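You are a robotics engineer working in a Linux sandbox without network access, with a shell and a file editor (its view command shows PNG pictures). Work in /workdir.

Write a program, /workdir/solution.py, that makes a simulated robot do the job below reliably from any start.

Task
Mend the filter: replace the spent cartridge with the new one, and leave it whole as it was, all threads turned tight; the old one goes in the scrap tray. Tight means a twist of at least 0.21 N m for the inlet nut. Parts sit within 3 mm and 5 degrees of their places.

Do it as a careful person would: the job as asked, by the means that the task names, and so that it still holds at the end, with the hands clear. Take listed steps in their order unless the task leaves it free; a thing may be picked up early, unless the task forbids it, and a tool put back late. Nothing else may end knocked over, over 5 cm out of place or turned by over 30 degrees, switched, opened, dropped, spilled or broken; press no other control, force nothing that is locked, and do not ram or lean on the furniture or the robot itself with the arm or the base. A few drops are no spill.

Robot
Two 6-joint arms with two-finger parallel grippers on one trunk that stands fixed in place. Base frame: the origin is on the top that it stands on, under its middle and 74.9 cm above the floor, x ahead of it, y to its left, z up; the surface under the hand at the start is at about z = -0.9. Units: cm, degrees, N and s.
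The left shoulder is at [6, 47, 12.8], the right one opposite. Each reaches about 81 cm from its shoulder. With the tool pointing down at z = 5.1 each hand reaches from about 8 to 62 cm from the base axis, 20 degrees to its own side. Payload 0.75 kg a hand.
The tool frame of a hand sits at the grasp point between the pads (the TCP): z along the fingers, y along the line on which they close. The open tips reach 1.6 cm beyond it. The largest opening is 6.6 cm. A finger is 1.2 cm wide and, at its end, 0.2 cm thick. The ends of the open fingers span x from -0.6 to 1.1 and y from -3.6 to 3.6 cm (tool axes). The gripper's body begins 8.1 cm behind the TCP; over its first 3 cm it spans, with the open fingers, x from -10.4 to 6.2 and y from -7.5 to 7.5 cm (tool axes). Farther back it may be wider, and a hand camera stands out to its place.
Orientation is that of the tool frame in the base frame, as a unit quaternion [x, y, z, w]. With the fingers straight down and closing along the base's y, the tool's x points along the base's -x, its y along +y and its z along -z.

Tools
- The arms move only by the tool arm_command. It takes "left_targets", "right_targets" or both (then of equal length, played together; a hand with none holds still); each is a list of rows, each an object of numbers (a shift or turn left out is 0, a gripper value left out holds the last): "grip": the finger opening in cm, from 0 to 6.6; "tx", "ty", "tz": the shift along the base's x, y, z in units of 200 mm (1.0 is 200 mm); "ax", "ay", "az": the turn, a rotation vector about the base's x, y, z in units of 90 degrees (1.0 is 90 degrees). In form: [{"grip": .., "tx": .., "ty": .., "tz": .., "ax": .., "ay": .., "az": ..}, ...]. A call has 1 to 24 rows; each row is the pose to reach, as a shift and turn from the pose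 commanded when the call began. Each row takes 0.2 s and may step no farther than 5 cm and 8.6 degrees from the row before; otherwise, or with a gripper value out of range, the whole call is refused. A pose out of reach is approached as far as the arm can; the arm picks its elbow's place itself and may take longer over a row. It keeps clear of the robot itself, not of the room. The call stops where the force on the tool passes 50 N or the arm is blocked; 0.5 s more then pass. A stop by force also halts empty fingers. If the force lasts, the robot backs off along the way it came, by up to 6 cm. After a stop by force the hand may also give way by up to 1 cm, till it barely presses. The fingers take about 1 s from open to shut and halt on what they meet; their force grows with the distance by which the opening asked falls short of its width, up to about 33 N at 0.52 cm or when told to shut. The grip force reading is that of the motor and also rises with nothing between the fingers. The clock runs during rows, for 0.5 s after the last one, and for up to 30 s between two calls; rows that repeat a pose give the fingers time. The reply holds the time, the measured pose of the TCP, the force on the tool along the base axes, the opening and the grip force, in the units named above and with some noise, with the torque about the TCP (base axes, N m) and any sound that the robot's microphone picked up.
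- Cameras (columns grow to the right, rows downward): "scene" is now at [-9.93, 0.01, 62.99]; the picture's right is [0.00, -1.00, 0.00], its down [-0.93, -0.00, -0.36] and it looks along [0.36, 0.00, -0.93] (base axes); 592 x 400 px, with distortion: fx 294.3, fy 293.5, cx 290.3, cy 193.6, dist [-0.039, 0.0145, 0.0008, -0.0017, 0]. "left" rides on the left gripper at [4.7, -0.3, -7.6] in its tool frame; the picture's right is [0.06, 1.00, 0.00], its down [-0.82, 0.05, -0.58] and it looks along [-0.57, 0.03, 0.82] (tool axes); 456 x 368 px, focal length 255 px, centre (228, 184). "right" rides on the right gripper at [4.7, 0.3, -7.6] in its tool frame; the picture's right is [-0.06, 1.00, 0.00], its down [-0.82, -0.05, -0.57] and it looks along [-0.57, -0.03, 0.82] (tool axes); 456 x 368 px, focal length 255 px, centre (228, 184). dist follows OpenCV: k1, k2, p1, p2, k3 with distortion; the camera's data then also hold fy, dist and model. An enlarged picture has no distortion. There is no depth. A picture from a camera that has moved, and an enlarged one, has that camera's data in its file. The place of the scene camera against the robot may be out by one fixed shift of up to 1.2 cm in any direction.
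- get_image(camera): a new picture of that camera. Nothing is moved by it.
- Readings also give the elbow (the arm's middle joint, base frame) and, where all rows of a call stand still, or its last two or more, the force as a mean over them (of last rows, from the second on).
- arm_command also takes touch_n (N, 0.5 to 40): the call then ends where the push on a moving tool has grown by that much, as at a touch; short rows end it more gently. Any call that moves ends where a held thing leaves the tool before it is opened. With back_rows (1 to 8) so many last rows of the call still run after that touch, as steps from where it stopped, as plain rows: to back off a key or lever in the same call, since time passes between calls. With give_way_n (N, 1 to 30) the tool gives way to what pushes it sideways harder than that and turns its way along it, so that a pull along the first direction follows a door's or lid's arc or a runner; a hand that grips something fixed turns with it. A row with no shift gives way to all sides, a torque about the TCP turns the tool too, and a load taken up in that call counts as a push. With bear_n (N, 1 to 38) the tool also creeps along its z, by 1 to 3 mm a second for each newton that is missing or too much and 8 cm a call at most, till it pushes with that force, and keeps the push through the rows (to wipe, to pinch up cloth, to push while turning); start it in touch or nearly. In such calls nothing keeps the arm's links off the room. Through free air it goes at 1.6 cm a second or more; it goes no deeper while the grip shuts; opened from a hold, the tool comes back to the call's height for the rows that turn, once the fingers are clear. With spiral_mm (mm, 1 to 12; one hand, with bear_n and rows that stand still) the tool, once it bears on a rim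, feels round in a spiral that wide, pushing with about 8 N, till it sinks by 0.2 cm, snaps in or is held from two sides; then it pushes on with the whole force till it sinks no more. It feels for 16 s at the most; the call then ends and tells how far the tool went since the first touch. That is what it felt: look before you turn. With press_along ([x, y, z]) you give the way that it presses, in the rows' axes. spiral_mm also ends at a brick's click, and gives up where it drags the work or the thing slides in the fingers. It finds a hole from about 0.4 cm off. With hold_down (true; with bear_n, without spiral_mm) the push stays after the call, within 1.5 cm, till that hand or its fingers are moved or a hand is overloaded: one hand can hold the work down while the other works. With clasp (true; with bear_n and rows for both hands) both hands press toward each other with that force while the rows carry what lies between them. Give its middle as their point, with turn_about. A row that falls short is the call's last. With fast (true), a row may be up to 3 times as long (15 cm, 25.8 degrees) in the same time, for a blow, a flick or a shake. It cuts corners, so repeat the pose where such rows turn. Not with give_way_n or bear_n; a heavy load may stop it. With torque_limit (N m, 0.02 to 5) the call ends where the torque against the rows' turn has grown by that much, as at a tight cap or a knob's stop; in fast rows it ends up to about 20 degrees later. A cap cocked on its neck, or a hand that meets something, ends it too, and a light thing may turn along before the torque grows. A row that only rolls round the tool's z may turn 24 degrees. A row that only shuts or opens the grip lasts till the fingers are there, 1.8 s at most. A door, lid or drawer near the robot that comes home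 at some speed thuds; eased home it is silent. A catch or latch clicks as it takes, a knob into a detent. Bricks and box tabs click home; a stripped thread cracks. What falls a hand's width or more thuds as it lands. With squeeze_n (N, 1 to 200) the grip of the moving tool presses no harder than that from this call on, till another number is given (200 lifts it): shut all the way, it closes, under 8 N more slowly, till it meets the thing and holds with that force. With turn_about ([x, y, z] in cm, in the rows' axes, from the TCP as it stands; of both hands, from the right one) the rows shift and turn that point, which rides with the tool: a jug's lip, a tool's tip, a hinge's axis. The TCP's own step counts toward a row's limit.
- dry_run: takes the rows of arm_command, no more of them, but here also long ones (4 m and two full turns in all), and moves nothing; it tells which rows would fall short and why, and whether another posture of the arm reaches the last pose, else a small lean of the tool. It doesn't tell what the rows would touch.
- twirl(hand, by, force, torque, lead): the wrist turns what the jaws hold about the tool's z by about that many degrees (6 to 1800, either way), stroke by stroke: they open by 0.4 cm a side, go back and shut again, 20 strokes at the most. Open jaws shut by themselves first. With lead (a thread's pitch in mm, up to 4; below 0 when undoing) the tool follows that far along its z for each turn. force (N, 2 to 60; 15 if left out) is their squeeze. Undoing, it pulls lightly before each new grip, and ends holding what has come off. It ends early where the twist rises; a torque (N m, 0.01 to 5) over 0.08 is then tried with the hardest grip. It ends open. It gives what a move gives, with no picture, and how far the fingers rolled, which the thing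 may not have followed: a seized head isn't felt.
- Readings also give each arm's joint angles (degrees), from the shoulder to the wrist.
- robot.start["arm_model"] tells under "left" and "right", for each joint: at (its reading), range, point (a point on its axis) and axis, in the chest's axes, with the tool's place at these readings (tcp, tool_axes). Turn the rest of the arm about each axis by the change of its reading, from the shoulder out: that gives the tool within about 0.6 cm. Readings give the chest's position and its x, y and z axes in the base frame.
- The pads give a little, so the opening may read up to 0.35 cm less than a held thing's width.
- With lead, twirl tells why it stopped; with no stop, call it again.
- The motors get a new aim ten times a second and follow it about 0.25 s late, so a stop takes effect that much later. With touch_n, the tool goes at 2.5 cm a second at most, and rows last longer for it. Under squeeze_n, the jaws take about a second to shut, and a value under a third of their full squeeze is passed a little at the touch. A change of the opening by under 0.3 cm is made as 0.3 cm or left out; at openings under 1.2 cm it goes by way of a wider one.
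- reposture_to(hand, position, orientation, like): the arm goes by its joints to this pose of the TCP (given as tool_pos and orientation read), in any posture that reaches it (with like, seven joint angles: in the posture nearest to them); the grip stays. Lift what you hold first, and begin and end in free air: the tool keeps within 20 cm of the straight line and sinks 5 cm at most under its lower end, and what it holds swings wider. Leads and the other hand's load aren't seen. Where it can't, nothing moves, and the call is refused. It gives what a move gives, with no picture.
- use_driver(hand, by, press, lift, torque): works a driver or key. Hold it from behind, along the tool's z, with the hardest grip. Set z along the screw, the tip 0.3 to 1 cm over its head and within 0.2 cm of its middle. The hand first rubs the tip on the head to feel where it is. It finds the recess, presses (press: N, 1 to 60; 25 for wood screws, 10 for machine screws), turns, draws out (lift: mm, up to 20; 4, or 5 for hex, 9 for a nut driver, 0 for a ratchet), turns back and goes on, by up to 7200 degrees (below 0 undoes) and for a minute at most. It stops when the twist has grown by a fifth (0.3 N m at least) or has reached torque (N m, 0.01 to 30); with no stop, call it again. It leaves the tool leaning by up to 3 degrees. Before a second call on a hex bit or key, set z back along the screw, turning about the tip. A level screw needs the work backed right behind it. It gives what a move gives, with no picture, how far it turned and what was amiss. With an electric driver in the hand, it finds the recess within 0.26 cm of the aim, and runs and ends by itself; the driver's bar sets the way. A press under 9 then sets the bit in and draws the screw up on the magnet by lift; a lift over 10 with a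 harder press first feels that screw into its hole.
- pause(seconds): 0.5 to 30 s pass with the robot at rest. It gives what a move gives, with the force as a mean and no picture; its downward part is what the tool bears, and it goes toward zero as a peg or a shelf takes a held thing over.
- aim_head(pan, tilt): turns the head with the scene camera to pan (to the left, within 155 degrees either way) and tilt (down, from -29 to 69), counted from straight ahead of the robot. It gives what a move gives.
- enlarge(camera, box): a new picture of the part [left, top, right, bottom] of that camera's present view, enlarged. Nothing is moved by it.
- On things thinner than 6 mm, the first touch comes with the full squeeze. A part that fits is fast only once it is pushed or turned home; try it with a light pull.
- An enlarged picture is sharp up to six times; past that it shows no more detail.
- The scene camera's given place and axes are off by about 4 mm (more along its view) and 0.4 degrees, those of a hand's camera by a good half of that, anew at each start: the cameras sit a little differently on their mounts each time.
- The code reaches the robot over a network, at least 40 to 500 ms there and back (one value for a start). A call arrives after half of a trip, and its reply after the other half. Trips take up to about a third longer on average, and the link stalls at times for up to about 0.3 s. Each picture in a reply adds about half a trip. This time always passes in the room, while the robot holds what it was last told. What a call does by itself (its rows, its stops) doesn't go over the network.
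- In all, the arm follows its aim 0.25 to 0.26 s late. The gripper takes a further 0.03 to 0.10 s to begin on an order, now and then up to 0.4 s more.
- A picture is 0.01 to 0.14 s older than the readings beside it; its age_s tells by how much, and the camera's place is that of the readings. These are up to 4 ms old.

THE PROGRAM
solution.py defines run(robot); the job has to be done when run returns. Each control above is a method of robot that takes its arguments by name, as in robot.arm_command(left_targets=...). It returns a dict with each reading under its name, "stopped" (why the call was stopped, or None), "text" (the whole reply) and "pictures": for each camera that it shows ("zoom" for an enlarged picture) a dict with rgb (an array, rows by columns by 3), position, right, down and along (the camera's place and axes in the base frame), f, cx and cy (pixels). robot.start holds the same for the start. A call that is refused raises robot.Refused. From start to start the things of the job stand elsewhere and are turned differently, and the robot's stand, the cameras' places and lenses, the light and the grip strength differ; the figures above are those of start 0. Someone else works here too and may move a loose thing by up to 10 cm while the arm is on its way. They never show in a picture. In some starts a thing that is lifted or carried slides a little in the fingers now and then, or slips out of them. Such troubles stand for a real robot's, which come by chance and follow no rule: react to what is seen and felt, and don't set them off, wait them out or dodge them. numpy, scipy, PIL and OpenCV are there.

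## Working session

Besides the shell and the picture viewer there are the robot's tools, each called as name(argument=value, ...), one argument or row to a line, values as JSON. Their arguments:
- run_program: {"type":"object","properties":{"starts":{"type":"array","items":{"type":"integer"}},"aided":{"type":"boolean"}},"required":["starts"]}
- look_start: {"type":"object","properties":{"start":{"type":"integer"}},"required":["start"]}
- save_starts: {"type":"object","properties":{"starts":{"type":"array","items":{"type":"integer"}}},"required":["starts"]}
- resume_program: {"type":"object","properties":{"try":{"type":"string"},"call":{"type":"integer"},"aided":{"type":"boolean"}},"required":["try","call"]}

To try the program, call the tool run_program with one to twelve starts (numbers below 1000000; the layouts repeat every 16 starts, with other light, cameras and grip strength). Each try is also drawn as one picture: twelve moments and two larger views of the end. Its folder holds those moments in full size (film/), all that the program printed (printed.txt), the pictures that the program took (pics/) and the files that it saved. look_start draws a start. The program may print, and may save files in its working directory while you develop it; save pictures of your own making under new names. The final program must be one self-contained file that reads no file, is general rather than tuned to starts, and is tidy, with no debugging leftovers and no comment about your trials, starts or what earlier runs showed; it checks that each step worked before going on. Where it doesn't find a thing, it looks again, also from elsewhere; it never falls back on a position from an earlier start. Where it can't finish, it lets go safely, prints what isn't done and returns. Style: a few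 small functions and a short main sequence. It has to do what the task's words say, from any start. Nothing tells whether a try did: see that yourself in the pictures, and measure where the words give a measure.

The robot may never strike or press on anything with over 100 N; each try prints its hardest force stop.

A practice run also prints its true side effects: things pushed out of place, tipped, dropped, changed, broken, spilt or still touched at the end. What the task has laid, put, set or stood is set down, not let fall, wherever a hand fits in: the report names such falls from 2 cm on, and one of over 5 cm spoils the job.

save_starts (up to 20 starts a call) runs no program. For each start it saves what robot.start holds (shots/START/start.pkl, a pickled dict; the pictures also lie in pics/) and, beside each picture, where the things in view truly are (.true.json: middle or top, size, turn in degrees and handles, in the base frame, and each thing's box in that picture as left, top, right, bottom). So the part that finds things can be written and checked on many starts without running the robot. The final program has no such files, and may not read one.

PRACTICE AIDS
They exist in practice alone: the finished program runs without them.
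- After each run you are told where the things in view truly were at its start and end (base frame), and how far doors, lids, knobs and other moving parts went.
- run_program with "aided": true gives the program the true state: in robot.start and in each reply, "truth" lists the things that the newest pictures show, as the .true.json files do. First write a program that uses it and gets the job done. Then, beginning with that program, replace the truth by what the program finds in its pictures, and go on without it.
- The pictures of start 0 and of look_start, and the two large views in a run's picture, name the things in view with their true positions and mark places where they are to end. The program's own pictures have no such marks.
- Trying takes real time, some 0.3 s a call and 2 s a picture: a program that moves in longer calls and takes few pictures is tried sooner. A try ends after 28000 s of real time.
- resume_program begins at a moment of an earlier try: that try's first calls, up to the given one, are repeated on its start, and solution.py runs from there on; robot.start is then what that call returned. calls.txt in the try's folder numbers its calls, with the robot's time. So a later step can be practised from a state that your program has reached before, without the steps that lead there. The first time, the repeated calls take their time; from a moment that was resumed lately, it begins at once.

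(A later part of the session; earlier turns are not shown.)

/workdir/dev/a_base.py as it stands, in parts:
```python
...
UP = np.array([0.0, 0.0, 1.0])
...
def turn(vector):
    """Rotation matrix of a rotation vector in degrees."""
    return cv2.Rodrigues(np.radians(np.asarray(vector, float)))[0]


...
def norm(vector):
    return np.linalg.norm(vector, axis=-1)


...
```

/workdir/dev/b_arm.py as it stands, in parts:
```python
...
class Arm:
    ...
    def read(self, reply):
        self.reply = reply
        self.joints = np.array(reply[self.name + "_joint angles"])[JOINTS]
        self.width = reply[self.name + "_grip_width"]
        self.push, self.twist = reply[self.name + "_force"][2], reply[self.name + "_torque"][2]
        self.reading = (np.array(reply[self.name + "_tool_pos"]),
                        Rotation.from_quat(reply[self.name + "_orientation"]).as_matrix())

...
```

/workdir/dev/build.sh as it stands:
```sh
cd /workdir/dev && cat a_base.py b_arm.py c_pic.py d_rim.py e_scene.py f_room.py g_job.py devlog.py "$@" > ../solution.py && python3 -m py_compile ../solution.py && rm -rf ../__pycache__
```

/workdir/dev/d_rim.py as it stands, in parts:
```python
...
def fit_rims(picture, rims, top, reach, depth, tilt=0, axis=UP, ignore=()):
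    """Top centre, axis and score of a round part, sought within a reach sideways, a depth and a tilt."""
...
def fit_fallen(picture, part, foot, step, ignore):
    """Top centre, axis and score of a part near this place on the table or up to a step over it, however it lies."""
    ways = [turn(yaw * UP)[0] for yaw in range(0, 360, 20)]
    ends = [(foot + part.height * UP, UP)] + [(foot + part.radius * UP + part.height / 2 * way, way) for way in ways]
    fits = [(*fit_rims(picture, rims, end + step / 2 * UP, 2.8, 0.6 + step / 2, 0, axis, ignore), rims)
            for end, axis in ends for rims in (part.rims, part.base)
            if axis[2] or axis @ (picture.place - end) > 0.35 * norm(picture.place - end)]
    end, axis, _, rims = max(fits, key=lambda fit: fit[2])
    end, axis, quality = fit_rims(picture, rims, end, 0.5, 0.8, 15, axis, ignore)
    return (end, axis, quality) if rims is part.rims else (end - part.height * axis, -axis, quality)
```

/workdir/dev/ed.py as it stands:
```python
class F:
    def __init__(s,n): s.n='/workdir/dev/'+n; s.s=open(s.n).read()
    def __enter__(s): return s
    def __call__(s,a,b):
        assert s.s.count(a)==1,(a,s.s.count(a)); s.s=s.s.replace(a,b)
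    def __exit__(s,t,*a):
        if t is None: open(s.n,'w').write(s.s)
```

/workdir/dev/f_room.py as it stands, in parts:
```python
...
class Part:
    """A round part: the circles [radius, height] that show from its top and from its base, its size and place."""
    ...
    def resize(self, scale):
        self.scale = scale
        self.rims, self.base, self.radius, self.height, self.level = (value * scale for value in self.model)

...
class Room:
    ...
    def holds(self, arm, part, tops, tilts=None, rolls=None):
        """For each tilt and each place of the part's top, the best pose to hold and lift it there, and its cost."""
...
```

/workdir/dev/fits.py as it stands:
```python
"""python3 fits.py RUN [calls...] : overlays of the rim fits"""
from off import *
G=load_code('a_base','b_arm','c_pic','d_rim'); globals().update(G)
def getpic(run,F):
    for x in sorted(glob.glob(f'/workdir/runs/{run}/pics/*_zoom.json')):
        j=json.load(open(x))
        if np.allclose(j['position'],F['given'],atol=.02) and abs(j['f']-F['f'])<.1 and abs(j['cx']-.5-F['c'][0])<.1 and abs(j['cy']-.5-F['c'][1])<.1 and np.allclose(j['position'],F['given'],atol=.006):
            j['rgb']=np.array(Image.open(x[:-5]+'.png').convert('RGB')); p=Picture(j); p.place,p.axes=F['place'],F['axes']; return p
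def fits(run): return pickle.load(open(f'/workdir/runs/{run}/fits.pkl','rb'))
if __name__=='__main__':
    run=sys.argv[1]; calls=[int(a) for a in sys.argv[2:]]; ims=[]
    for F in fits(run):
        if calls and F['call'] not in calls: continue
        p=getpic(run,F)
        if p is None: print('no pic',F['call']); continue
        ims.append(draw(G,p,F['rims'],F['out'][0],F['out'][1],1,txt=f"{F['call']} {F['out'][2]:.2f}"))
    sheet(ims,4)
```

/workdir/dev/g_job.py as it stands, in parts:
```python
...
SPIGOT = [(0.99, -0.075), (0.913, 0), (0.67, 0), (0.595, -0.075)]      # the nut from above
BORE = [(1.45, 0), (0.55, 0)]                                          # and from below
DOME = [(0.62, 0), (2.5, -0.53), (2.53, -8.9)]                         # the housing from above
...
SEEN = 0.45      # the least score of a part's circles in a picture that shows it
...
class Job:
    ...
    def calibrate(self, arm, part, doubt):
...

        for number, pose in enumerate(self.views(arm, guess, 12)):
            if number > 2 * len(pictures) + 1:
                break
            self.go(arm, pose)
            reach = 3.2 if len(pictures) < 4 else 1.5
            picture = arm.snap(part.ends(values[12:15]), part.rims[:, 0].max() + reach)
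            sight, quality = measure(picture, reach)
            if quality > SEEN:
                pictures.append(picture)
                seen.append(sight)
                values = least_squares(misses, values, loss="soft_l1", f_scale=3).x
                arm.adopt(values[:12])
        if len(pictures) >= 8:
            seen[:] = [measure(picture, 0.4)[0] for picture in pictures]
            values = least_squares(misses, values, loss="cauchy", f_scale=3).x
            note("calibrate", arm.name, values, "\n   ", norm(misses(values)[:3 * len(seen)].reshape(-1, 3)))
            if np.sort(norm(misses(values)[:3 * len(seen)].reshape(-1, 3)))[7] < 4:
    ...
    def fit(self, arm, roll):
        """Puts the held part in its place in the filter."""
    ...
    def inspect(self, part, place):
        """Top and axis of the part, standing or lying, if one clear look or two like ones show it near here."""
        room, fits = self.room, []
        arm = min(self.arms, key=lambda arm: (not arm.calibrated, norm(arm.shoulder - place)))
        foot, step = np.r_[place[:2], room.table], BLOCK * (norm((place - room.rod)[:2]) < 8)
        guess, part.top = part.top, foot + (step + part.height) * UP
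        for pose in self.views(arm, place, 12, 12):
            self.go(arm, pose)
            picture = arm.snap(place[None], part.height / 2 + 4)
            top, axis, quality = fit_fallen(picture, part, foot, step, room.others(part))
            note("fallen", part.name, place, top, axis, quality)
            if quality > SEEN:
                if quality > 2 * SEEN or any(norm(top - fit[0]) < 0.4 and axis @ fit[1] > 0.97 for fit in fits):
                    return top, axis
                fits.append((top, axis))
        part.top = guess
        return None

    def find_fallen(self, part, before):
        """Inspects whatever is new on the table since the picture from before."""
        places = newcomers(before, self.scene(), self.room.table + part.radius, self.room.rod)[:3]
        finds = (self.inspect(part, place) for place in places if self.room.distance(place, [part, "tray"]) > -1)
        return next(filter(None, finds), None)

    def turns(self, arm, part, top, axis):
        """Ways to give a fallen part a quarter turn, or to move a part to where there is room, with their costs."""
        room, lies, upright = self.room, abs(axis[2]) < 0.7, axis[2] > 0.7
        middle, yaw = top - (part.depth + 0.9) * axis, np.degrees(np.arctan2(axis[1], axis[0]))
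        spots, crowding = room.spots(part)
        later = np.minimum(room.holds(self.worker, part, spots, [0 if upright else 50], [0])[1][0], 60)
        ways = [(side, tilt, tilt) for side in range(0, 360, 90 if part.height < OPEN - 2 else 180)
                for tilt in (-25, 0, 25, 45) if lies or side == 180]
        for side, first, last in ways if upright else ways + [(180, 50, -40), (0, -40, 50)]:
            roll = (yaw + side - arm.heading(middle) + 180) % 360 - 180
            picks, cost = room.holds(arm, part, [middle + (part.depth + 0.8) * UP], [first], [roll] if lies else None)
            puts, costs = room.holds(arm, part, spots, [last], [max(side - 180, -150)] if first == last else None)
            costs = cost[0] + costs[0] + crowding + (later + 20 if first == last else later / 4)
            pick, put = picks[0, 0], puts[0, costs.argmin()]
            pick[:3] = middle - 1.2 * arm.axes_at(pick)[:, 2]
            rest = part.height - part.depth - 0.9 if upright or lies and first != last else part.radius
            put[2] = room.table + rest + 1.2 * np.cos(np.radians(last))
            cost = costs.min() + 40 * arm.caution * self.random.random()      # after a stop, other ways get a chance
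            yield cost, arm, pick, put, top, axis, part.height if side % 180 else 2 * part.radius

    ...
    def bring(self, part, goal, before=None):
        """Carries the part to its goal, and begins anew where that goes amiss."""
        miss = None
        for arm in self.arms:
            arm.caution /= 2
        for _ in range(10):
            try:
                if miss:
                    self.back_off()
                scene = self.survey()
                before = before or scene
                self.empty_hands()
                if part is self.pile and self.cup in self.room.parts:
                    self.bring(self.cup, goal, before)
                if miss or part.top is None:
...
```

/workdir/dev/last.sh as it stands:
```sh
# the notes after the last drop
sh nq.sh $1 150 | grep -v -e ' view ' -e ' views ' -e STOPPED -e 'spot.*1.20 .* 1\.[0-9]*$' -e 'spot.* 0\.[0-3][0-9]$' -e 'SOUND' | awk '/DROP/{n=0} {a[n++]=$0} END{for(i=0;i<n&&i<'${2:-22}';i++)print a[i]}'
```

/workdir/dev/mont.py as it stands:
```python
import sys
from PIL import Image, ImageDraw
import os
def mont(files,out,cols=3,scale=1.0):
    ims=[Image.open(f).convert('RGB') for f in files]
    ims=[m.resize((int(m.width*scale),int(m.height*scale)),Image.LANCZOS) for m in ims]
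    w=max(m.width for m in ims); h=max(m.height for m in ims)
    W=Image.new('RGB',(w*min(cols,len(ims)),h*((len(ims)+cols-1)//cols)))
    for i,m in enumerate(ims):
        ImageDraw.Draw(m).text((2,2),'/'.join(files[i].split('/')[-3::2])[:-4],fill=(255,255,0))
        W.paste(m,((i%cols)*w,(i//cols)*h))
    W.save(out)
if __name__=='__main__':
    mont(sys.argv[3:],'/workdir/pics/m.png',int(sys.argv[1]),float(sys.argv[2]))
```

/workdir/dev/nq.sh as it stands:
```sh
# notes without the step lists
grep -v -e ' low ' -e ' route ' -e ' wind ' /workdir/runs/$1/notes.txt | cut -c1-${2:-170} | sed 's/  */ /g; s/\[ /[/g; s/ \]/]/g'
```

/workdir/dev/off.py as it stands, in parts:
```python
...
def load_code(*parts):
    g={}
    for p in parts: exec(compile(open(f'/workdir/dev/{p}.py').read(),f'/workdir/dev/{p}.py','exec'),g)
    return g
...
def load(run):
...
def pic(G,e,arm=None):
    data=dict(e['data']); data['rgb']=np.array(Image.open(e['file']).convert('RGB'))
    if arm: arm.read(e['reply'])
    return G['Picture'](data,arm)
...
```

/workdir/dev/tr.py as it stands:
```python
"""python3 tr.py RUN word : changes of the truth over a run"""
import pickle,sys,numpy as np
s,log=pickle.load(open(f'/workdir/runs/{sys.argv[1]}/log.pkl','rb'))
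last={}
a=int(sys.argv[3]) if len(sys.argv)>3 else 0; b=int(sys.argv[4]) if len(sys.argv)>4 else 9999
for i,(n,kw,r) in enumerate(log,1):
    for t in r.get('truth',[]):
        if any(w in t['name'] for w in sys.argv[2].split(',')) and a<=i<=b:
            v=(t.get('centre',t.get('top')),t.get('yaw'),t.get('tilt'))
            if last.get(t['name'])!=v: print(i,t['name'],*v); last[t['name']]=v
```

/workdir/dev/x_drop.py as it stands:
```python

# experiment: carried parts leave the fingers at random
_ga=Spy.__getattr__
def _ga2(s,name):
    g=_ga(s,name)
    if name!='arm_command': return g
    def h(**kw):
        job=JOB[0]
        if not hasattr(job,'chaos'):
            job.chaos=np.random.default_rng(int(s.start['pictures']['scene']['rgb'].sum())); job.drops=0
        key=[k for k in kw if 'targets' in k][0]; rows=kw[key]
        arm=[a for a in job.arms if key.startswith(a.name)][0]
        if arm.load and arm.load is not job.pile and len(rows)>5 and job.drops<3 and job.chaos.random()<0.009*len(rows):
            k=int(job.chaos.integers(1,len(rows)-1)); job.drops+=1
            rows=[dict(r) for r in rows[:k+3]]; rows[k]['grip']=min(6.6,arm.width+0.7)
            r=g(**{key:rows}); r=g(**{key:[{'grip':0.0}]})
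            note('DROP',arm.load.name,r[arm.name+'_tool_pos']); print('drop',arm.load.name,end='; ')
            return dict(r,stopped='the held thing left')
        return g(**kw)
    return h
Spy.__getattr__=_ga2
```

run_program(
  starts=[260,266,268,272,273,274,276,277,279,280],
  aided=true,
)

```text
start 260: the program ran to its end; ended at 409 s after 259 calls; force stops 0; side effects: sf nut on the floor; picture: runs/063_start260/film.png
truly, at the start (base frame, cm): new cartridge middle [8.3, -9.4, 1.8], turned 59.0 degrees; filter housing middle [10.7, 9.0, 8.7], turned -96.0 degrees; inlet nut middle [10.7, 9.0, 14.9], turned -139.0 degrees; scrap top [4.3, -25.5, 0.4], turned -96.0 degrees; leaflet middle [35.3, -0.8, 13.3], turned -84.0 degrees; scrap tray middle [4.3, -25.5, 1.8], turned -96.0 degrees
truly, at the end (base frame, cm): new cartridge middle [8.3, -9.4, 1.8], turned 59.0 degrees; filter housing middle [10.7, 9.0, 8.7], turned -96.0 degrees; scrap top [4.3, -25.5, 0.4], turned -96.0 degrees; scrap tray middle [4.3, -25.5, 1.8], turned -96.0 degrees
drop inlet nut; Stopped, as the inlet nut is nowhere to be seen. Not done: inlet nut set aside; housing set aside; pile of rings set aside; spent cartridge put in the scrap tray; new cartridge fitted to the filter; pile of rings fitted to the filter; housing fitted to the filter; inlet nut fitted to the filter.

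start 266: the program ran to its end; ended at 1150 s after 645 calls; force stops 0; side effects: none; picture: runs/063_start266/film.png
truly, at the start (base frame, cm): new cartridge middle [11.0, 4.1, 1.1], turned 127.0 degrees; filter housing middle [20.3, 10.6, 7.7], turned -96.0 degrees; inlet nut middle [20.3, 10.6, 13.4], turned 51.0 degrees; scrap top [7.6, -17.1, -0.2], turned 76.0 degrees; leaflet middle [39.9, -4.1, 12.5], turned -98.0 degrees; scrap tray middle [7.6, -17.1, 1.1], turned 76.0 degrees
truly, at the end (base frame, cm): filter housing middle [20.3, 10.5, 7.7], turned -91.0 degrees; inlet nut middle [20.3, 10.6, 13.3], turned -41.0 degrees; spent cartridge middle [8.5, -16.0, 1.5], turned -111.0 degrees; scrap top [7.6, -17.1, -0.2], turned 76.0 degrees
drop spent cartridge; The filter is mended.

start 268: the program ran to its end; ended at 1413 s after 799 calls; force stops 0; side effects: none; picture: runs/063_start268/film.png
truly, at the start (base frame, cm): new cartridge middle [-4.9, -14.2, 0.9], turned 50.0 degrees; filter housing middle [5.1, 9.0, 7.7], turned -93.0 degrees; inlet nut middle [5.1, 9.0, 13.5], turned -93.0 degrees; scrap top [0.4, -25.8, -0.5], turned -93.0 degrees; leaflet middle [24.5, 9.2, 12.8], turned -102.0 degrees; scrap tray middle [0.4, -25.8, 0.8], turned -93.0 degrees
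truly, at the end (base frame, cm): filter housing middle [5.1, 9.0, 7.7], turned -97.0 degrees; inlet nut middle [14.1, 16.5, 0.6], turned 108.0 degrees; spent cartridge middle [0.6, -25.5, 1.3], turned 45.0 degrees; scrap top [0.4, -25.8, -0.5], turned -93.0 degrees; leaflet middle [24.5, 9.2, 12.8], turned -102.0 degrees
drop spent cartridge; drop inlet nut; Stopped, as the inlet nut is nowhere to be seen. Not done: inlet nut fitted to the filter.

start 272: the program ran to its end; ended at 1214 s after 821 calls; force stops 0; side effects: none; picture: runs/063_start272/film.png
truly, at the start (base frame, cm): new cartridge middle [9.6, -3.0, 0.9], turned 155.0 degrees; filter housing middle [9.9, 11.0, 7.5], turned -100.0 degrees; inlet nut middle [9.9, 11.0, 13.3], turned -94.0 degrees; scrap top [1.1, -23.0, -0.5], turned -100.0 degrees
truly, at the end (base frame, cm): filter housing middle [10.0, 11.1, 7.5], turned -100.0 degrees; inlet nut middle [16.3, -24.2, 0.6], turned -23.0 degrees; spent cartridge middle [1.1, -22.8, 1.3], turned -39.0 degrees; scrap top [1.1, -23.0, -0.5], turned -100.0 degrees
drop housing; drop inlet nut; drop inlet nut; Stopped, as the inlet nut is not where it was. Not done: inlet nut fitted to the filter.

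start 273: the program ran to its end; ended at 1085 s after 609 calls; force stops 0; side effects: none; picture: runs/063_start273/film.png
truly, at the start (base frame, cm): new cartridge middle [8.6, -9.6, 1.2], turned -152.0 degrees; filter housing middle [17.4, 9.0, 7.8], turned -94.0 degrees; inlet nut middle [17.4, 9.0, 13.7], turned 126.0 degrees; scrap top [12.1, -25.8, -0.2], turned -94.0 degrees; leaflet middle [44.8, 6.5, 13.4], turned -114.0 degrees; scrap tray middle [12.1, -25.8, 1.1], turned -94.0 degrees
truly, at the end (base frame, cm): filter housing middle [17.3, 8.9, 7.8], turned -92.0 degrees; inlet nut middle [17.4, 9.0, 13.4], turned -160.0 degrees; spent cartridge middle [11.5, -25.9, 1.6], turned -51.0 degrees; scrap top [12.1, -25.8, -0.2], turned -94.0 degrees; scrap tray middle [12.1, -25.8, 1.1], turned -94.0 degrees
drop housing; The filter is mended.

start 274: the program ran to its end; ended at 1126 s after 647 calls; force stops 0; side effects: none; picture: runs/063_start274/film.png
truly, at the start (base frame, cm): new cartridge middle [9.3, -7.4, 1.3], turned -179.0 degrees; filter housing middle [12.4, 10.3, 8.2], turned -90.0 degrees; inlet nut middle [12.4, 10.3, 14.2], turned -90.0 degrees; scrap top [9.2, -24.6, -0.2], turned -90.0 degrees; leaflet middle [33.6, 14.0, 13.4], turned -75.0 degrees; scrap tray middle [9.2, -24.6, 1.2], turned -90.0 degrees
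truly, at the end (base frame, cm): filter housing middle [12.4, 10.3, 8.2], turned -102.0 degrees; inlet nut middle [12.4, 10.3, 14.2], turned 79.0 degrees; spent cartridge middle [7.8, -26.5, 1.7], turned -31.0 degrees; scrap top [9.2, -24.6, -0.2], turned -90.0 degrees; leaflet middle [33.6, 14.0, 13.4], turned -75.0 degrees; scrap tray middle [9.2, -24.6, 1.2], turned -90.0 degrees
drop spent cartridge; drop inlet nut; The filter is mended.

start 276: the program ran to its end; ended at 874 s after 579 calls; force stops 0; side effects: none; picture: runs/063_start276/film.png
truly, at the start (base frame, cm): new cartridge middle [8.3, -9.4, 1.8], turned 59.0 degrees; filter housing middle [10.7, 9.0, 8.7], turned -96.0 degrees; inlet nut middle [10.7, 9.0, 14.9], turned -139.0 degrees; scrap top [4.3, -25.5, 0.4], turned -96.0 degrees; leaflet middle [35.3, -0.8, 13.3], turned -84.0 degrees; scrap tray middle [4.3, -25.5, 1.8], turned -96.0 degrees
truly, at the end (base frame, cm): outlet screen middle [10.7, 9.0, 4.5], turned -95.0 degrees; new cartridge middle [8.3, -9.4, 1.8], turned 59.0 degrees; mineral bead cup middle [-0.4, 27.9, 0.9], turned -151.0 degrees; sediment pad middle [-0.4, 27.9, 2.5], turned -151.0 degrees; inlet screen middle [-0.4, 27.9, 3.5], turned -151.0 degrees; filter housing middle [11.7, 25.6, 4.6], turned -87.0 degrees; inlet nut middle [-2.6, 17.7, 1.2], turned -6.0 degrees; spent cartridge middle [19.9, -23.8, 2.1], turned 149.0 degrees; scrap top [4.0, -25.5, 0.4], turned -94.0 degrees; scrap tray middle [4.0, -25.5, 1.8], turned -94.0 degrees
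drop spent cartridge; drop spent cartridge; Stopped, as the spent cartridge is not where it was. Not done: spent cartridge put in the scrap tray; new cartridge fitted to the filter; pile of rings fitted to the filter; housing fitted to the filter; inlet nut fitted to the filter.

start 277: the program ran to its end; ended at 1310 s after 666 calls; force stops 0; side effects: none; picture: runs/063_start277/film.png
truly, at the start (base frame, cm): new cartridge middle [27.8, 7.3, 0.9], turned -83.0 degrees; filter housing middle [19.8, 11.9, 7.6], turned -93.0 degrees; inlet nut middle [19.8, 11.9, 13.7], turned 64.0 degrees; scrap top [15.2, -22.9, -0.6], turned -93.0 degrees; leaflet middle [43.9, -2.3, 11.5], turned -89.0 degrees; scrap tray middle [15.2, -22.9, 0.7], turned -93.0 degrees
truly, at the end (base frame, cm): new cartridge middle [19.7, 12.0, 5.8], turned -107.0 degrees; filter housing middle [19.8, 12.0, 7.6], turned 62.0 degrees; inlet nut middle [19.8, 11.9, 13.5], turned -114.0 degrees; spent cartridge middle [14.6, -23.0, 1.3], turned 140.0 degrees; scrap top [15.2, -22.9, -0.6], turned -93.0 degrees; scrap tray middle [15.2, -22.9, 0.7], turned -93.0 degrees
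drop spent cartridge; drop inlet nut; The filter is mended.

start 279: the program ran to its end; ended at 1234 s after 734 calls; force stops 0; side effects: none; picture: runs/063_start279/film.png
truly, at the start (base frame, cm): new cartridge middle [23.7, 7.1, 1.7], turned -136.0 degrees; filter housing middle [13.4, 8.3, 8.6], turned -78.0 degrees; inlet nut middle [13.4, 8.3, 14.6], turned 46.0 degrees; scrap top [22.2, -12.8, 0.3], turned -163.0 degrees; leaflet middle [45.1, 18.4, 13.7], turned -73.0 degrees; scrap tray middle [22.2, -12.8, 1.5], turned -163.0 degrees
truly, at the end (base frame, cm): new cartridge middle [13.4, 8.3, 6.8], turned 3.0 degrees; filter housing middle [13.4, 8.3, 8.6], turned -79.0 degrees; inlet nut middle [13.4, 8.3, 14.5], turned -2.0 degrees; spent cartridge middle [21.8, -12.4, 2.1], turned -96.0 degrees; scrap top [22.2, -12.8, 0.3], turned -163.0 degrees; leaflet middle [45.1, 18.4, 13.7], turned -73.0 degrees; scrap tray middle [22.2, -12.8, 1.5], turned -163.0 degrees
drop new cartridge; The filter is mended.

start 280: the program ran to its end; ended at 1105 s after 622 calls; force stops 0; side effects: none; picture: runs/063_start280/film.png
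truly, at the start (base frame, cm): new cartridge middle [17.5, 6.9, 1.8], turned -60.0 degrees; filter housing middle [13.8, -11.4, 8.8], turned 100.0 degrees; inlet nut middle [13.8, -11.4, 14.8], turned 40.0 degrees; scrap top [10.4, 23.6, 0.4], turned 100.0 degrees; scrap tray middle [10.4, 23.6, 1.7], turned 100.0 degrees
truly, at the end (base frame, cm): filter housing middle [13.7, -11.4, 8.8], turned 140.0 degrees; inlet nut middle [13.8, -11.4, 14.7], turned -79.0 degrees; spent cartridge middle [9.5, 23.8, 2.2], turned 61.0 degrees; scrap top [10.4, 23.6, 0.4], turned 100.0 degrees; scrap tray middle [10.4, 23.6, 1.7], turned 100.0 degrees
drop spent cartridge; The filter is mended.
```

```bash
cd /workdir/dev; for s in 268 272 276; do echo == $s; sh last.sh 063_start$s 80 | grep -v -e 'spot.* 0\.[0-6][0-9]$' | cut -c1-135 | sed 's/inlet nut//; s/spent cartridge//' | head -22; done
```

```text
== 268
[666] DROP  [6.26, 14.25, 16.57]
[666] MISSED the left hand did not get there (the held thing left)
[689] fallen  [13.8 15.68 0.53] [13.37 13.59 0.15] [-0.1 -0.99 -0.07] 0.58
[691] fallen  [13.8 15.68 0.53] [15.2 14.36 -0.98] [0.63 -0.75 -0.19] 0.53
[693] fallen  [13.8 15.68 0.53] [15.49 15.81 -0.02] [-0.21 0.97 0.12] 0.48
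[695] fallen  [13.8 15.68 0.53] [12.67 13.75 1.05] [-0.41 -0.89 0.21] 0.67
[697] fallen  [13.8 15.68 0.53] [14.68 13.23 0.15] [-0.96 0.23 -0.15] 0.46
[699] fallen  [13.8 15.68 0.53] [13.53 14.15 0.09] [-0.21 -0.98 -0.01] 0.66
[701] fallen  [13.8 15.68 0.53] [14.73 14.93 -0.44] [0.04 1. 0.08] 0.51
[703] fallen  [13.8 15.68 0.53] [14.89 16.8 0.16] [0.2 0.98 0.07] 0.47
[705] fallen  [13.8 15.68 0.53] [16.58 18.52 -0.94] [0.03 -0.05 -1.] 0.66
[707] fallen  [13.8 15.68 0.53] [14.59 16.11 0.34] [0.05 1. 0.07] 0.50
[709] fallen  [13.8 15.68 0.53] [14.64 14.84 0.08] [0.1 0.99 -0.02] 0.53
[711] fallen  [13.8 15.68 0.53] [14.26 15.59 0.87] [-0.08 0.99 0.1] 0.51
[771] spot  2.50 [14.83 170.44 2.62] [-3.02 -5.23 1.14] -0.03
[793] spot  2.50 [15.7 178.43 2.09] [-2.66 -2.84 0.62] -0.02
[799] cpu 71.12
== 272
[740] DROP  [16.34, -24.1, 7.13]
[740] MISSED the right hand did not get there (the held thing left)
[747] spot  11 [24.76 -13.55 4.34] [9.32 11.73 2.73] 0.84
[755] spot  11 [24.76 -13.55 4.34] [9.32 11.73 2.73] 0.84
[762] fallen  [15.06 -26.72 0.69] [14.92 -27.87 0.57] [-0.25 -0.97 0.] 1.10
[762] plan turn  38.64 8 right [15.26 -26.56 1.77 9.98 0. 0.] [16. -24. 1.89 0. 0. 0.] 2.99
[765] grasp  [0.04 0.07 0.18 0.37 0.09 0.12] 2.78 2.99
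[775] stood [-0.01 0.14 0.06 -0.08 0.31 -0.09]
[779] look  [15.9 -24.32 -0.23] [0.55 0.81 -0.77] 0.26
[779] MISSED the  is not where it was
[786] spot  11 [24.76 -13.54 4.34] [9.41 11.58 2.73] 0.84
[794] spot  11 [24.76 -13.54 4.34] [9.42 11.58 2.73] 0.84
[801] fallen  [15.9 -24.21 0.69] [15.44 -25.17 0.5] [-0.39 -0.92 0.01] 1.14
[801] plan turn  38.52 8 right [15.97 -23.93 1.69 0.14 0. 0.] [16. -24. 1.89 0. 0. 0.] 2.99
[804] grasp  [0.06 -0.1 0.08 -0.39 0.34 0.08] 2.81 2.99
[814] stood [0.01 0.08 -0.13 -0.24 -0.07 0.09]
[818] look  [16.26 -24.43 -0.19] [0.87 0.63 -0.6] 0.25
[818] MISSED the  is not where it was
[821] cpu 78.19
== 276
[232] DROP  [19.54, -19.55, 31.67]
[232] MISSED the right hand did not get there (the held thing left)
[241] spot  11 [31.84 -12.11 0.97] [11.46 7.83 -2.67] 0.71
[246] spot  11 [31.79 -12.1 1.06] [11.41 7.84 -2.59] 0.71
[250] fallen  [13.85 -22.78 2.12] [13.43 -24.56 1.66] [-0.3 -0.95 -0.] 0.69
[252] fallen  [13.85 -22.78 2.12] [12.33 -22.7 2.79] [-0.16 -0.03 0.99] 0.40
[255] fallen  [13.85 -22.78 2.12] [13.45 -22.55 1.35] [-0.97 -0.21 0.12] 0.36
[257] fallen  [13.85 -22.78 2.12] [14.06 -24.41 1.56] [-0.32 -0.95 0.] 0.66
[259] fallen  [13.85 -22.78 2.12] [10.57 -21.71 2.34] [-0.95 0.32 -0.01] 0.39
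[262] fallen  [13.85 -22.78 2.12] [14.43 -22.48 3.03] [-0. -0.98 0.17] 0.36
[264] fallen  [13.85 -22.78 2.12] [13.16 -24.43 1.75] [-0.29 -0.96 -0.01] 0.74
[264] plan turn  82.92 10 right [14.18 -22.86 2.86 -89.57 -25. 0.] [20. -24. 3.21 -90. -25. 0.] 3.73
[268] grasp  [0.1 -0.1 -0.06 -0.31 1.16 0.24] 3.64 4.41
[279] stood [0.01 0.01 -0.38 -0.3 -0.05 -0.4]
[283] look  [19.78 -23.84 2.56] [1.19 1.31 0.79] 0.28
[283] MISSED the  is not where it was
[302] fallen  [19.63 -23.33 2.12] [18.74 -25.09 1.75] [-0.51 -0.86 0.] 0.75
[304] fallen  [19.63 -23.33 2.12] [20.29 -24.04 3.11] [0.15 0. 0.99] 0.38
[306] fallen  [19.63 -23.33 2.12] [18.95 -25.25 1.98] [-0.52 -0.85 0.] 0.81
[306] plan turn  42.13 22 right [19.89 -23.72 3.18 -0.77 0. 0.] [20. -24. 3.32 0. 0. 0.] 4.41
[311] grasp  [0.1 0.01 -0.03 0.27 0.18 0.12] 4.15 4.41
[322] stood [0.08 0.04 -0.22 -0.16 0.42 0.12]
```

```bash
cd /workdir/dev; python3 tr.py 063_start268 nut 667 700; python3 fits.py 063_start268 689 691 695 699 701 705 707 711
```

```text
667 inlet nut [14.1, 16.5, 0.6] 108.0 119
```

View /workdir/pics/m.png

```text
read_image /workdir/pics/m.png failed: ret.returncode=1, ret.stderr=b'convert: the picture is 1824x10304 pixels; each side may be at most 4096\n'
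```

```bash
cd /workdir/dev; cat > t27.py <<'E'
from off import *
import re
from multiprocessing import Pool
cv2.setNumThreads(1)
G=load_code('a_base','b_arm','c_pic','d_rim','e_scene','f_room','g_job'); globals().update({k:G[k] for k in ('fit_rims','turn','UP','norm','Part')})
P={'inlet nut':Part('n',G['SPIGOT'],G['BORE'],1.5,2.42,15,0,0),'housing':Part('h',G['DOME'],G['MOUTH'],2.53,8.9,1,0,0),'spent cartridge':Part('s',G['DRUM'],G['DRUM'],2.1,3.55,1,0,0)}
P['new cartridge']=P['spent cartridge']
def new(picture, part, foot, step, ignore):
    ways = [turn(yaw * UP) @ turn([0, dip, 0])[:, 0] for yaw in range(0, 360, 20) for dip in (0, 28)]
    ends = [(foot + part.height * UP, UP, rims) for rims in (part.rims, part.base)]
    ends += [(foot + part.radius * UP + sign * part.height / 2 * way, sign * way, rims)
             for way in ways for sign, rims in ((1, part.rims), (-1, part.base))]
    fits = [(*fit_rims(picture, rims, end + step / 2 * UP, 2.8, 0.6 + step / 2, 0, axis, ignore), rims)
            for end, axis, rims in ends if axis @ (picture.place - end) > 0.35 * norm(picture.place - end)]
    fits = [(*fit_rims(picture, rims, end, 0.5, 0.8, 15, axis, ignore), rims)
            for end, axis, _, rims in sorted(fits, key=lambda fit: -fit[2])[:4]]
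    end, axis, quality, rims = max(fits, key=lambda fit: fit[2])
    return (end, axis, quality) if rims is part.rims else (end - part.height * axis, -axis, quality)
def one(run):
    d=f'/workdir/runs/{run}'; notes=open(d+'/notes.txt').read()
    if ' fallen ' not in notes: return []
    start,log,pics=load(run); F=pickle.load(open(d+'/fits.pkl','rb'))
    m=re.findall(r'chart ([\d.]+) \[.*?\] (-?[\d.]+)',notes)[-1]; scale,table=float(m[0]),float(m[1]); out=[]
    for c,name,place in re.findall(r'\[(\d+)\] fallen ([a-z ]+) \[(.*?)\]',notes)[:14]:
        c=int(c); place=np.array(place.split(),float); part=P[name]; part.resize(scale)
        T=[t for n,k,r in log[:c] for t in r.get('truth',[]) if name in t['name']][-1]
        if norm((np.array(T['centre'])-place)[:2])>3.5: continue
        e=[e for e in pics if e['i']==c]
        if not e: continue
        p=pic(G,e[0]); f=[f for f in F if f['call']==c][0]; p.place,p.axes=f['place'],f['axes']
        row=[run,name,T['tilt']]
        for fn in (G['fit_fallen'],new):
            top,axis,q=fn(p,part,np.r_[place[:2],table],0,[])
            tilt=np.degrees(np.arccos(axis[2]))
            row+=[q,norm(top-axis*part.height/2-T['centre'])<1.8 and min(abs(tilt-T['tilt']),abs(180-tilt-T['tilt'])+99*('cart' not in name))<14]
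        out.append(row)
    return out
if __name__=='__main__':
    runs=sorted(os.path.basename(x) for x in glob.glob('/workdir/runs/06[1-3]_*'))
    with Pool(os.cpu_count()) as pool: R=sum(pool.map(one,runs),[])
    pickle.dump(R,open('t27.pkl','wb'))
    for key in sorted({(r[1],int(round(r[2]/30))*30) for r in R}):
        S=[r for r in R if (r[1],int(round(r[2]/30))*30)==key]
        print(key,len(S))
        for i in (3,5): print('   good',np.sort([r[i] for r in S if r[i+1]]),'bad',np.sort([r[i] for r in S if not r[i+1]])[-5:])
E
nproc; time OMP_NUM_THREADS=1 OPENBLAS_NUM_THREADS=1 python3 t27.py
```

```text
2
('housing', 30) 10
   good [] bad [0.47 0.49 0.49 0.59 0.6 ]
   good [] bad [0.47 0.53 0.53 0.61 0.69]
('housing', 90) 34
   good [0.42 0.44 0.49 0.62 0.65 0.66 0.72 0.79 0.86 0.92 0.96 0.97 0.98 1.   1.04 1.06 1.12 1.22 1.22] bad [0.42 0.43 0.43 0.44 0.51]
   good [0.47 0.49 0.5  0.62 0.65 0.73 0.79 0.86 0.9  0.92 0.96 0.97 0.98 1.   1.04 1.06 1.12 1.22 1.23] bad [0.49 0.53 0.53 0.54 0.59]
('housing', 180) 1
   good [1.08] bad []
   good [1.08] bad []
('inlet nut', 90) 21
   good [0.51 0.51 0.56 0.56 0.68 0.88 0.93 0.94 1.01 1.05 1.13 1.17 1.19 1.21] bad [0.55 0.57 0.57 0.59 0.65]
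   good [0.6  0.64 0.68 0.88 0.9  0.93 0.94 0.96 1.01 1.05 1.13 1.17 1.19 1.21] bad [0.57 0.57 0.58 0.6  0.65]
('inlet nut', 120) 42
   good [0.55 0.96 0.97] bad [0.71 0.72 0.93 1.02 1.21]
   good [0.52 0.55 0.57 0.58 0.6  0.74 0.93 1.03 1.07 1.08 1.14 1.37 1.52] bad [1.05 1.1  1.1  1.24 1.29]
('spent cartridge', 0) 1
   good [1.12] bad []
   good [1.12] bad []
('spent cartridge', 90) 45
   good [0.33 0.34 0.35 0.39 0.41 0.61 0.66 0.66 0.69 0.73 0.73 0.74 0.74 0.75 0.78 0.78 0.79 0.79 0.81 0.81 0.84 0.84 0.93 0.94] bad [0.4  0.41 0.41 0.43 1.34]
   good [0.37 0.39 0.41 0.5  0.61 0.66 0.66 0.69 0.73 0.73 0.74 0.74 0.75 0.78 0.79 0.79 0.8  0.81 0.81 0.84 0.84 0.93 0.94] bad [0.41 0.42 0.45 0.51 1.34]
('spent cartridge', 180) 2
   good [1.01 1.02] bad []
   good [1.01 1.02] bad []
real	6m3.452s
user	9m46.611s
sys	0m55.597s
```

```bash
cd /workdir/dev; python3 - <<'E'
s=open('t27.py').read()
s=s.replace("        e=[e for e in pics if e['i']==c]\n","        if not(name=='inlet nut' and T['tilt']>100): continue\n        e=[e for e in pics if e['i']==c]\n")
s=s.replace("for fn in (G['fit_fallen'],new):","for fn in (new,):").replace("        out.append(row)","        if q>0.7: print(run,c,T['centre'],T['tilt'],top,axis,round(tilt),round(q,2),p.place-top,flush=True)")
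open('t28.py','w').write(s)
E
OMP_NUM_THREADS=1 OPENBLAS_NUM_THREADS=1 python3 t28.py
```

```text
061_start271 512 [1.6, 17.1, 1.0] 119 [ 0.07 16.61  1.62] [-0.4  -0.8  -0.45] 117 1.08 [ 1.1   8.89 16.17]
061_start263 170 [18.0, 18.6, 1.4] 119 [20.8  19.85  1.01] [ 0.85  0.09 -0.52] 121 1.1 [-6.24  7.72 17.7 ]
061_start271 540 [-1.6, 13.6, 1.0] 119 [-1.29 11.9   0.49] [ 0.57 -0.82 -0.06] 93 0.72 [-1.2   9.96 16.44]
061_start263 172 [18.0, 18.6, 1.4] 119 [19.79 17.24  1.25] [ 0.65 -0.75  0.16] 81 0.71 [-10.7    8.15  16.97]
061_start263 175 [18.0, 18.6, 1.4] 119 [18.44 21.19  0.52] [-0.18  0.72 -0.67] 132 1.1 [10.61 -2.39 16.26]
061_start271 545 [-1.6, 13.6, 1.0] 119 [-2.3  14.19  1.38] [ 0.81  0.3  -0.51] 121 1.24 [-11.     3.22  15.52]
061_start263 177 [18.0, 18.6, 1.4] 119 [17.33 19.02  0.5 ] [-0.67 -0.22 -0.71] 135 1.05 [13.04  8.52 12.61]
061_start263 221 [-4.9, 13.3, 1.4] 118 [-7.05 11.38  1.83] [-0.18 -0.81 -0.56] 124 1.29 [-7.7   8.23 14.92]
062_start266 503 [23.9, 21.5, 0.8] 119 [23.83 22.26  0.13] [ 0.27  0.83 -0.48] 119 0.93 [ 5.23 12.9  11.03]
062_start266 508 [23.9, 21.5, 0.8] 119 [23.79 22.39  0.32] [ 0.27  0.83 -0.48] 119 1.52 [-16.47  -2.02  11.08]
061_start263 235 [-4.9, 13.3, 1.4] 118 [-4.23 13.92  1.28] [ 0.78  0.39 -0.49] 119 1.07 [-11.73   0.17  11.58]
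063_start268 693 [14.1, 16.5, 0.6] 119 [12.76 16.06 -0.43] [-0.88  0.17 -0.45] 117 0.74 [-11.34   8.83  12.2 ]
062_start266 542 [23.9, 21.5, 0.8] 119 [23.6  22.44  0.61] [ 0.26  0.84 -0.47] 118 1.37 [-12.28  -2.14  15.42]
062_start266 547 [23.9, 21.5, 0.8] 119 [23.91 22.43  0.28] [ 0.26  0.83 -0.5 ] 120 1.03 [8.75 9.83 8.17]
063_start268 705 [14.1, 16.5, 0.6] 119 [12.57 16.21 -0.18] [-0.87  0.16 -0.47] 118 1.14 [-10.43   6.47   8.46]
```

```bash
cd /workdir/dev; sed -i "s/G\['BORE'\]/G['BORE']+[(1.46,-1.5)]/" t28.py; OMP_NUM_THREADS=1 OPENBLAS_NUM_THREADS=1 python3 t28.py | sort; cd ../runs/061_start263; python3 - <<'E'
import sys; sys.path.insert(0,'/workdir/dev')
from off import *
from mont import mont
s,l,p=load('061_start263'); f=[e['file'] for e in p if e['i'] in (170,175,177,221)]
mont(f,'/workdir/pics/m.png',4,0.8)
E
```

```text
061_start263 170 [18.0, 18.6, 1.4] 119 [17.28 17.89  0.74] [-0.62 -0.6  -0.51] 121 0.98 [-2.72  9.69 17.97]
061_start263 175 [18.0, 18.6, 1.4] 119 [17.48 17.8   0.96] [-0.55 -0.69 -0.47] 118 0.99 [11.56  1.   15.82]
061_start263 177 [18.0, 18.6, 1.4] 119 [17.63 18.08  1.03] [-0.57 -0.63 -0.53] 122 0.95 [12.74  9.47 12.08]
061_start263 221 [-4.9, 13.3, 1.4] 118 [-7.05 11.37  1.83] [-0.18 -0.81 -0.56] 124 1.05 [-7.7   8.23 14.92]
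061_start263 235 [-4.9, 13.3, 1.4] 118 [-3.95 13.8   1.05] [ 0.81  0.35 -0.47] 118 0.96 [-12.01   0.29  11.81]
061_start271 512 [1.6, 17.1, 1.0] 119 [ 0.42 16.03  0.43] [-0.25 -0.83 -0.49] 119 1.0 [ 0.75  9.47 17.37]
061_start271 545 [-1.6, 13.6, 1.0] 119 [-1.77 13.86  0.29] [ 0.79  0.26 -0.56] 124 1.05 [-11.54   3.55  16.61]
062_start266 503 [23.9, 21.5, 0.8] 119 [23.83 22.26  0.13] [ 0.27  0.83 -0.48] 119 0.93 [ 5.23 12.9  11.03]
062_start266 508 [23.9, 21.5, 0.8] 119 [23.99 22.38  0.2 ] [ 0.28  0.83 -0.49] 119 1.39 [-16.67  -2.01  11.2 ]
062_start266 542 [23.9, 21.5, 0.8] 119 [23.97 22.4   0.17] [ 0.27  0.83 -0.49] 119 1.27 [-12.65  -2.1   15.86]
062_start266 547 [23.9, 21.5, 0.8] 119 [23.91 22.43  0.28] [ 0.26  0.83 -0.5 ] 120 1.03 [8.75 9.83 8.17]
063_start268 693 [14.1, 16.5, 0.6] 119 [12.76 16.06 -0.43] [-0.88  0.17 -0.45] 117 0.74 [-11.34   8.83  12.2 ]
063_start268 705 [14.1, 16.5, 0.6] 119 [12.57 16.21 -0.18] [-0.87  0.16 -0.47] 118 1.14 [-10.43   6.47   8.46]
```

View /workdir/pics/m.png

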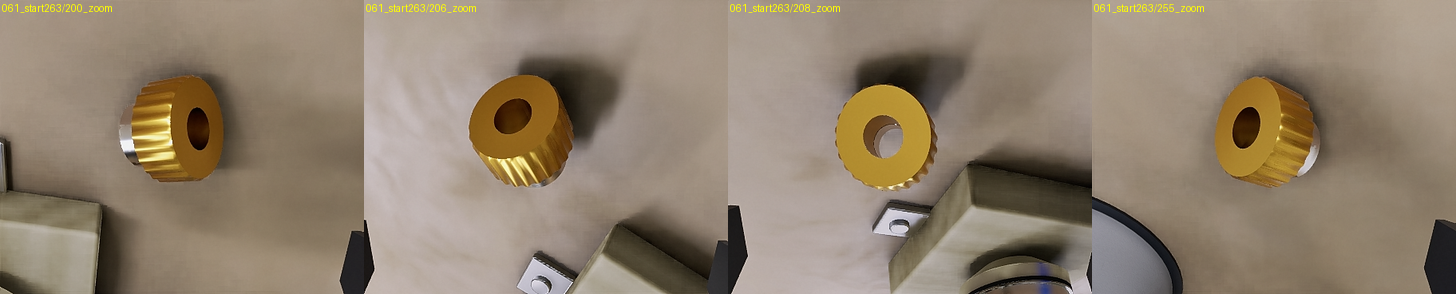

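```bash
cd /workdir/dev; PYTHONPATH=. python3 - <<'E'
from ed import F
src=open('d_rim.py').read()
a=src.index('    ways = [turn(yaw * UP)[0]'); b=src.index('    return (end, axis, quality) if rims')
new='''    ways = [turn(yaw * UP) @ turn([0, dip, 0])[:, 0] for yaw in range(0, 360, 20) for dip in (0, 28)]
    ends = [(foot + part.height * UP, UP, rims) for rims in (part.rims, part.base)]
    ends += [(foot + part.radius * UP + sign * part.height / 2 * way, sign * way, rims)
             for way in ways for sign, rims in ((1, part.rims), (-1, part.base))]
    fits = [(*fit_rims(picture, rims, end + step / 2 * UP, 2.8, 0.6 + step / 2, 0, axis, ignore), rims)
            for end, axis, rims in ends if axis @ (picture.place - end) > 0.35 * norm(picture.place - end)]
    fits = [(*fit_rims(picture, rims, end, 0.5, 0.8, 15, axis, ignore), rims)
            for end, axis, _, rims in sorted(fits, key=lambda fit: -fit[2])[:4]]
    end, axis, quality, rims = max(fits, key=lambda fit: fit[2])
'''
open('d_rim.py','w').write(src[:a]+new+src[b:])
src=open('g_job.py').read()
a=src.index('            if quality > SEEN:\n                if quality > 2 * SEEN'); b=src.index('    def find_fallen(')
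new='''            if quality > 1.35 * SEEN:
                if any(norm(top - fit[1]) < 0.5 and axis @ fit[2] > 0.97 for fit in fits):
                    return top, axis
                fits.append((quality, top, axis))
        quality, *best = max(fits, key=lambda fit: fit[0], default=[0])
        if quality > 2 * SEEN:
            return best
        part.top = guess
        return None

'''
open('g_job.py','w').write(src[:a]+new+src[b:])
with F('g_job.py') as rep:
    rep("if one clear look or two like ones show it","if two like looks or one clear one show it")
    rep("BORE = [(1.45, 0), (0.55, 0)]              ","BORE = [(1.45, 0), (0.55, 0), (1.46, -1.5)]")
    rep("later = np.minimum(room.holds(self.worker, part, spots, [0 if upright else 50], [0])[1][0], 60)",
        "_, later = room.holds(self.worker if upright else arm, part, spots, [0 if upright else 50], [0])")
    rep("(later + 20 if first == last else later / 4)","(20 + np.minimum(later[0], 60)) * (first == last)")
    rep("for _ in range(10):\n            try","for _ in range(14):\n            try")
E
awk 'length>120 && !/note\(/' [a-g]_*.py; sh build.sh x_drop.py
```

```text
(no output)
```

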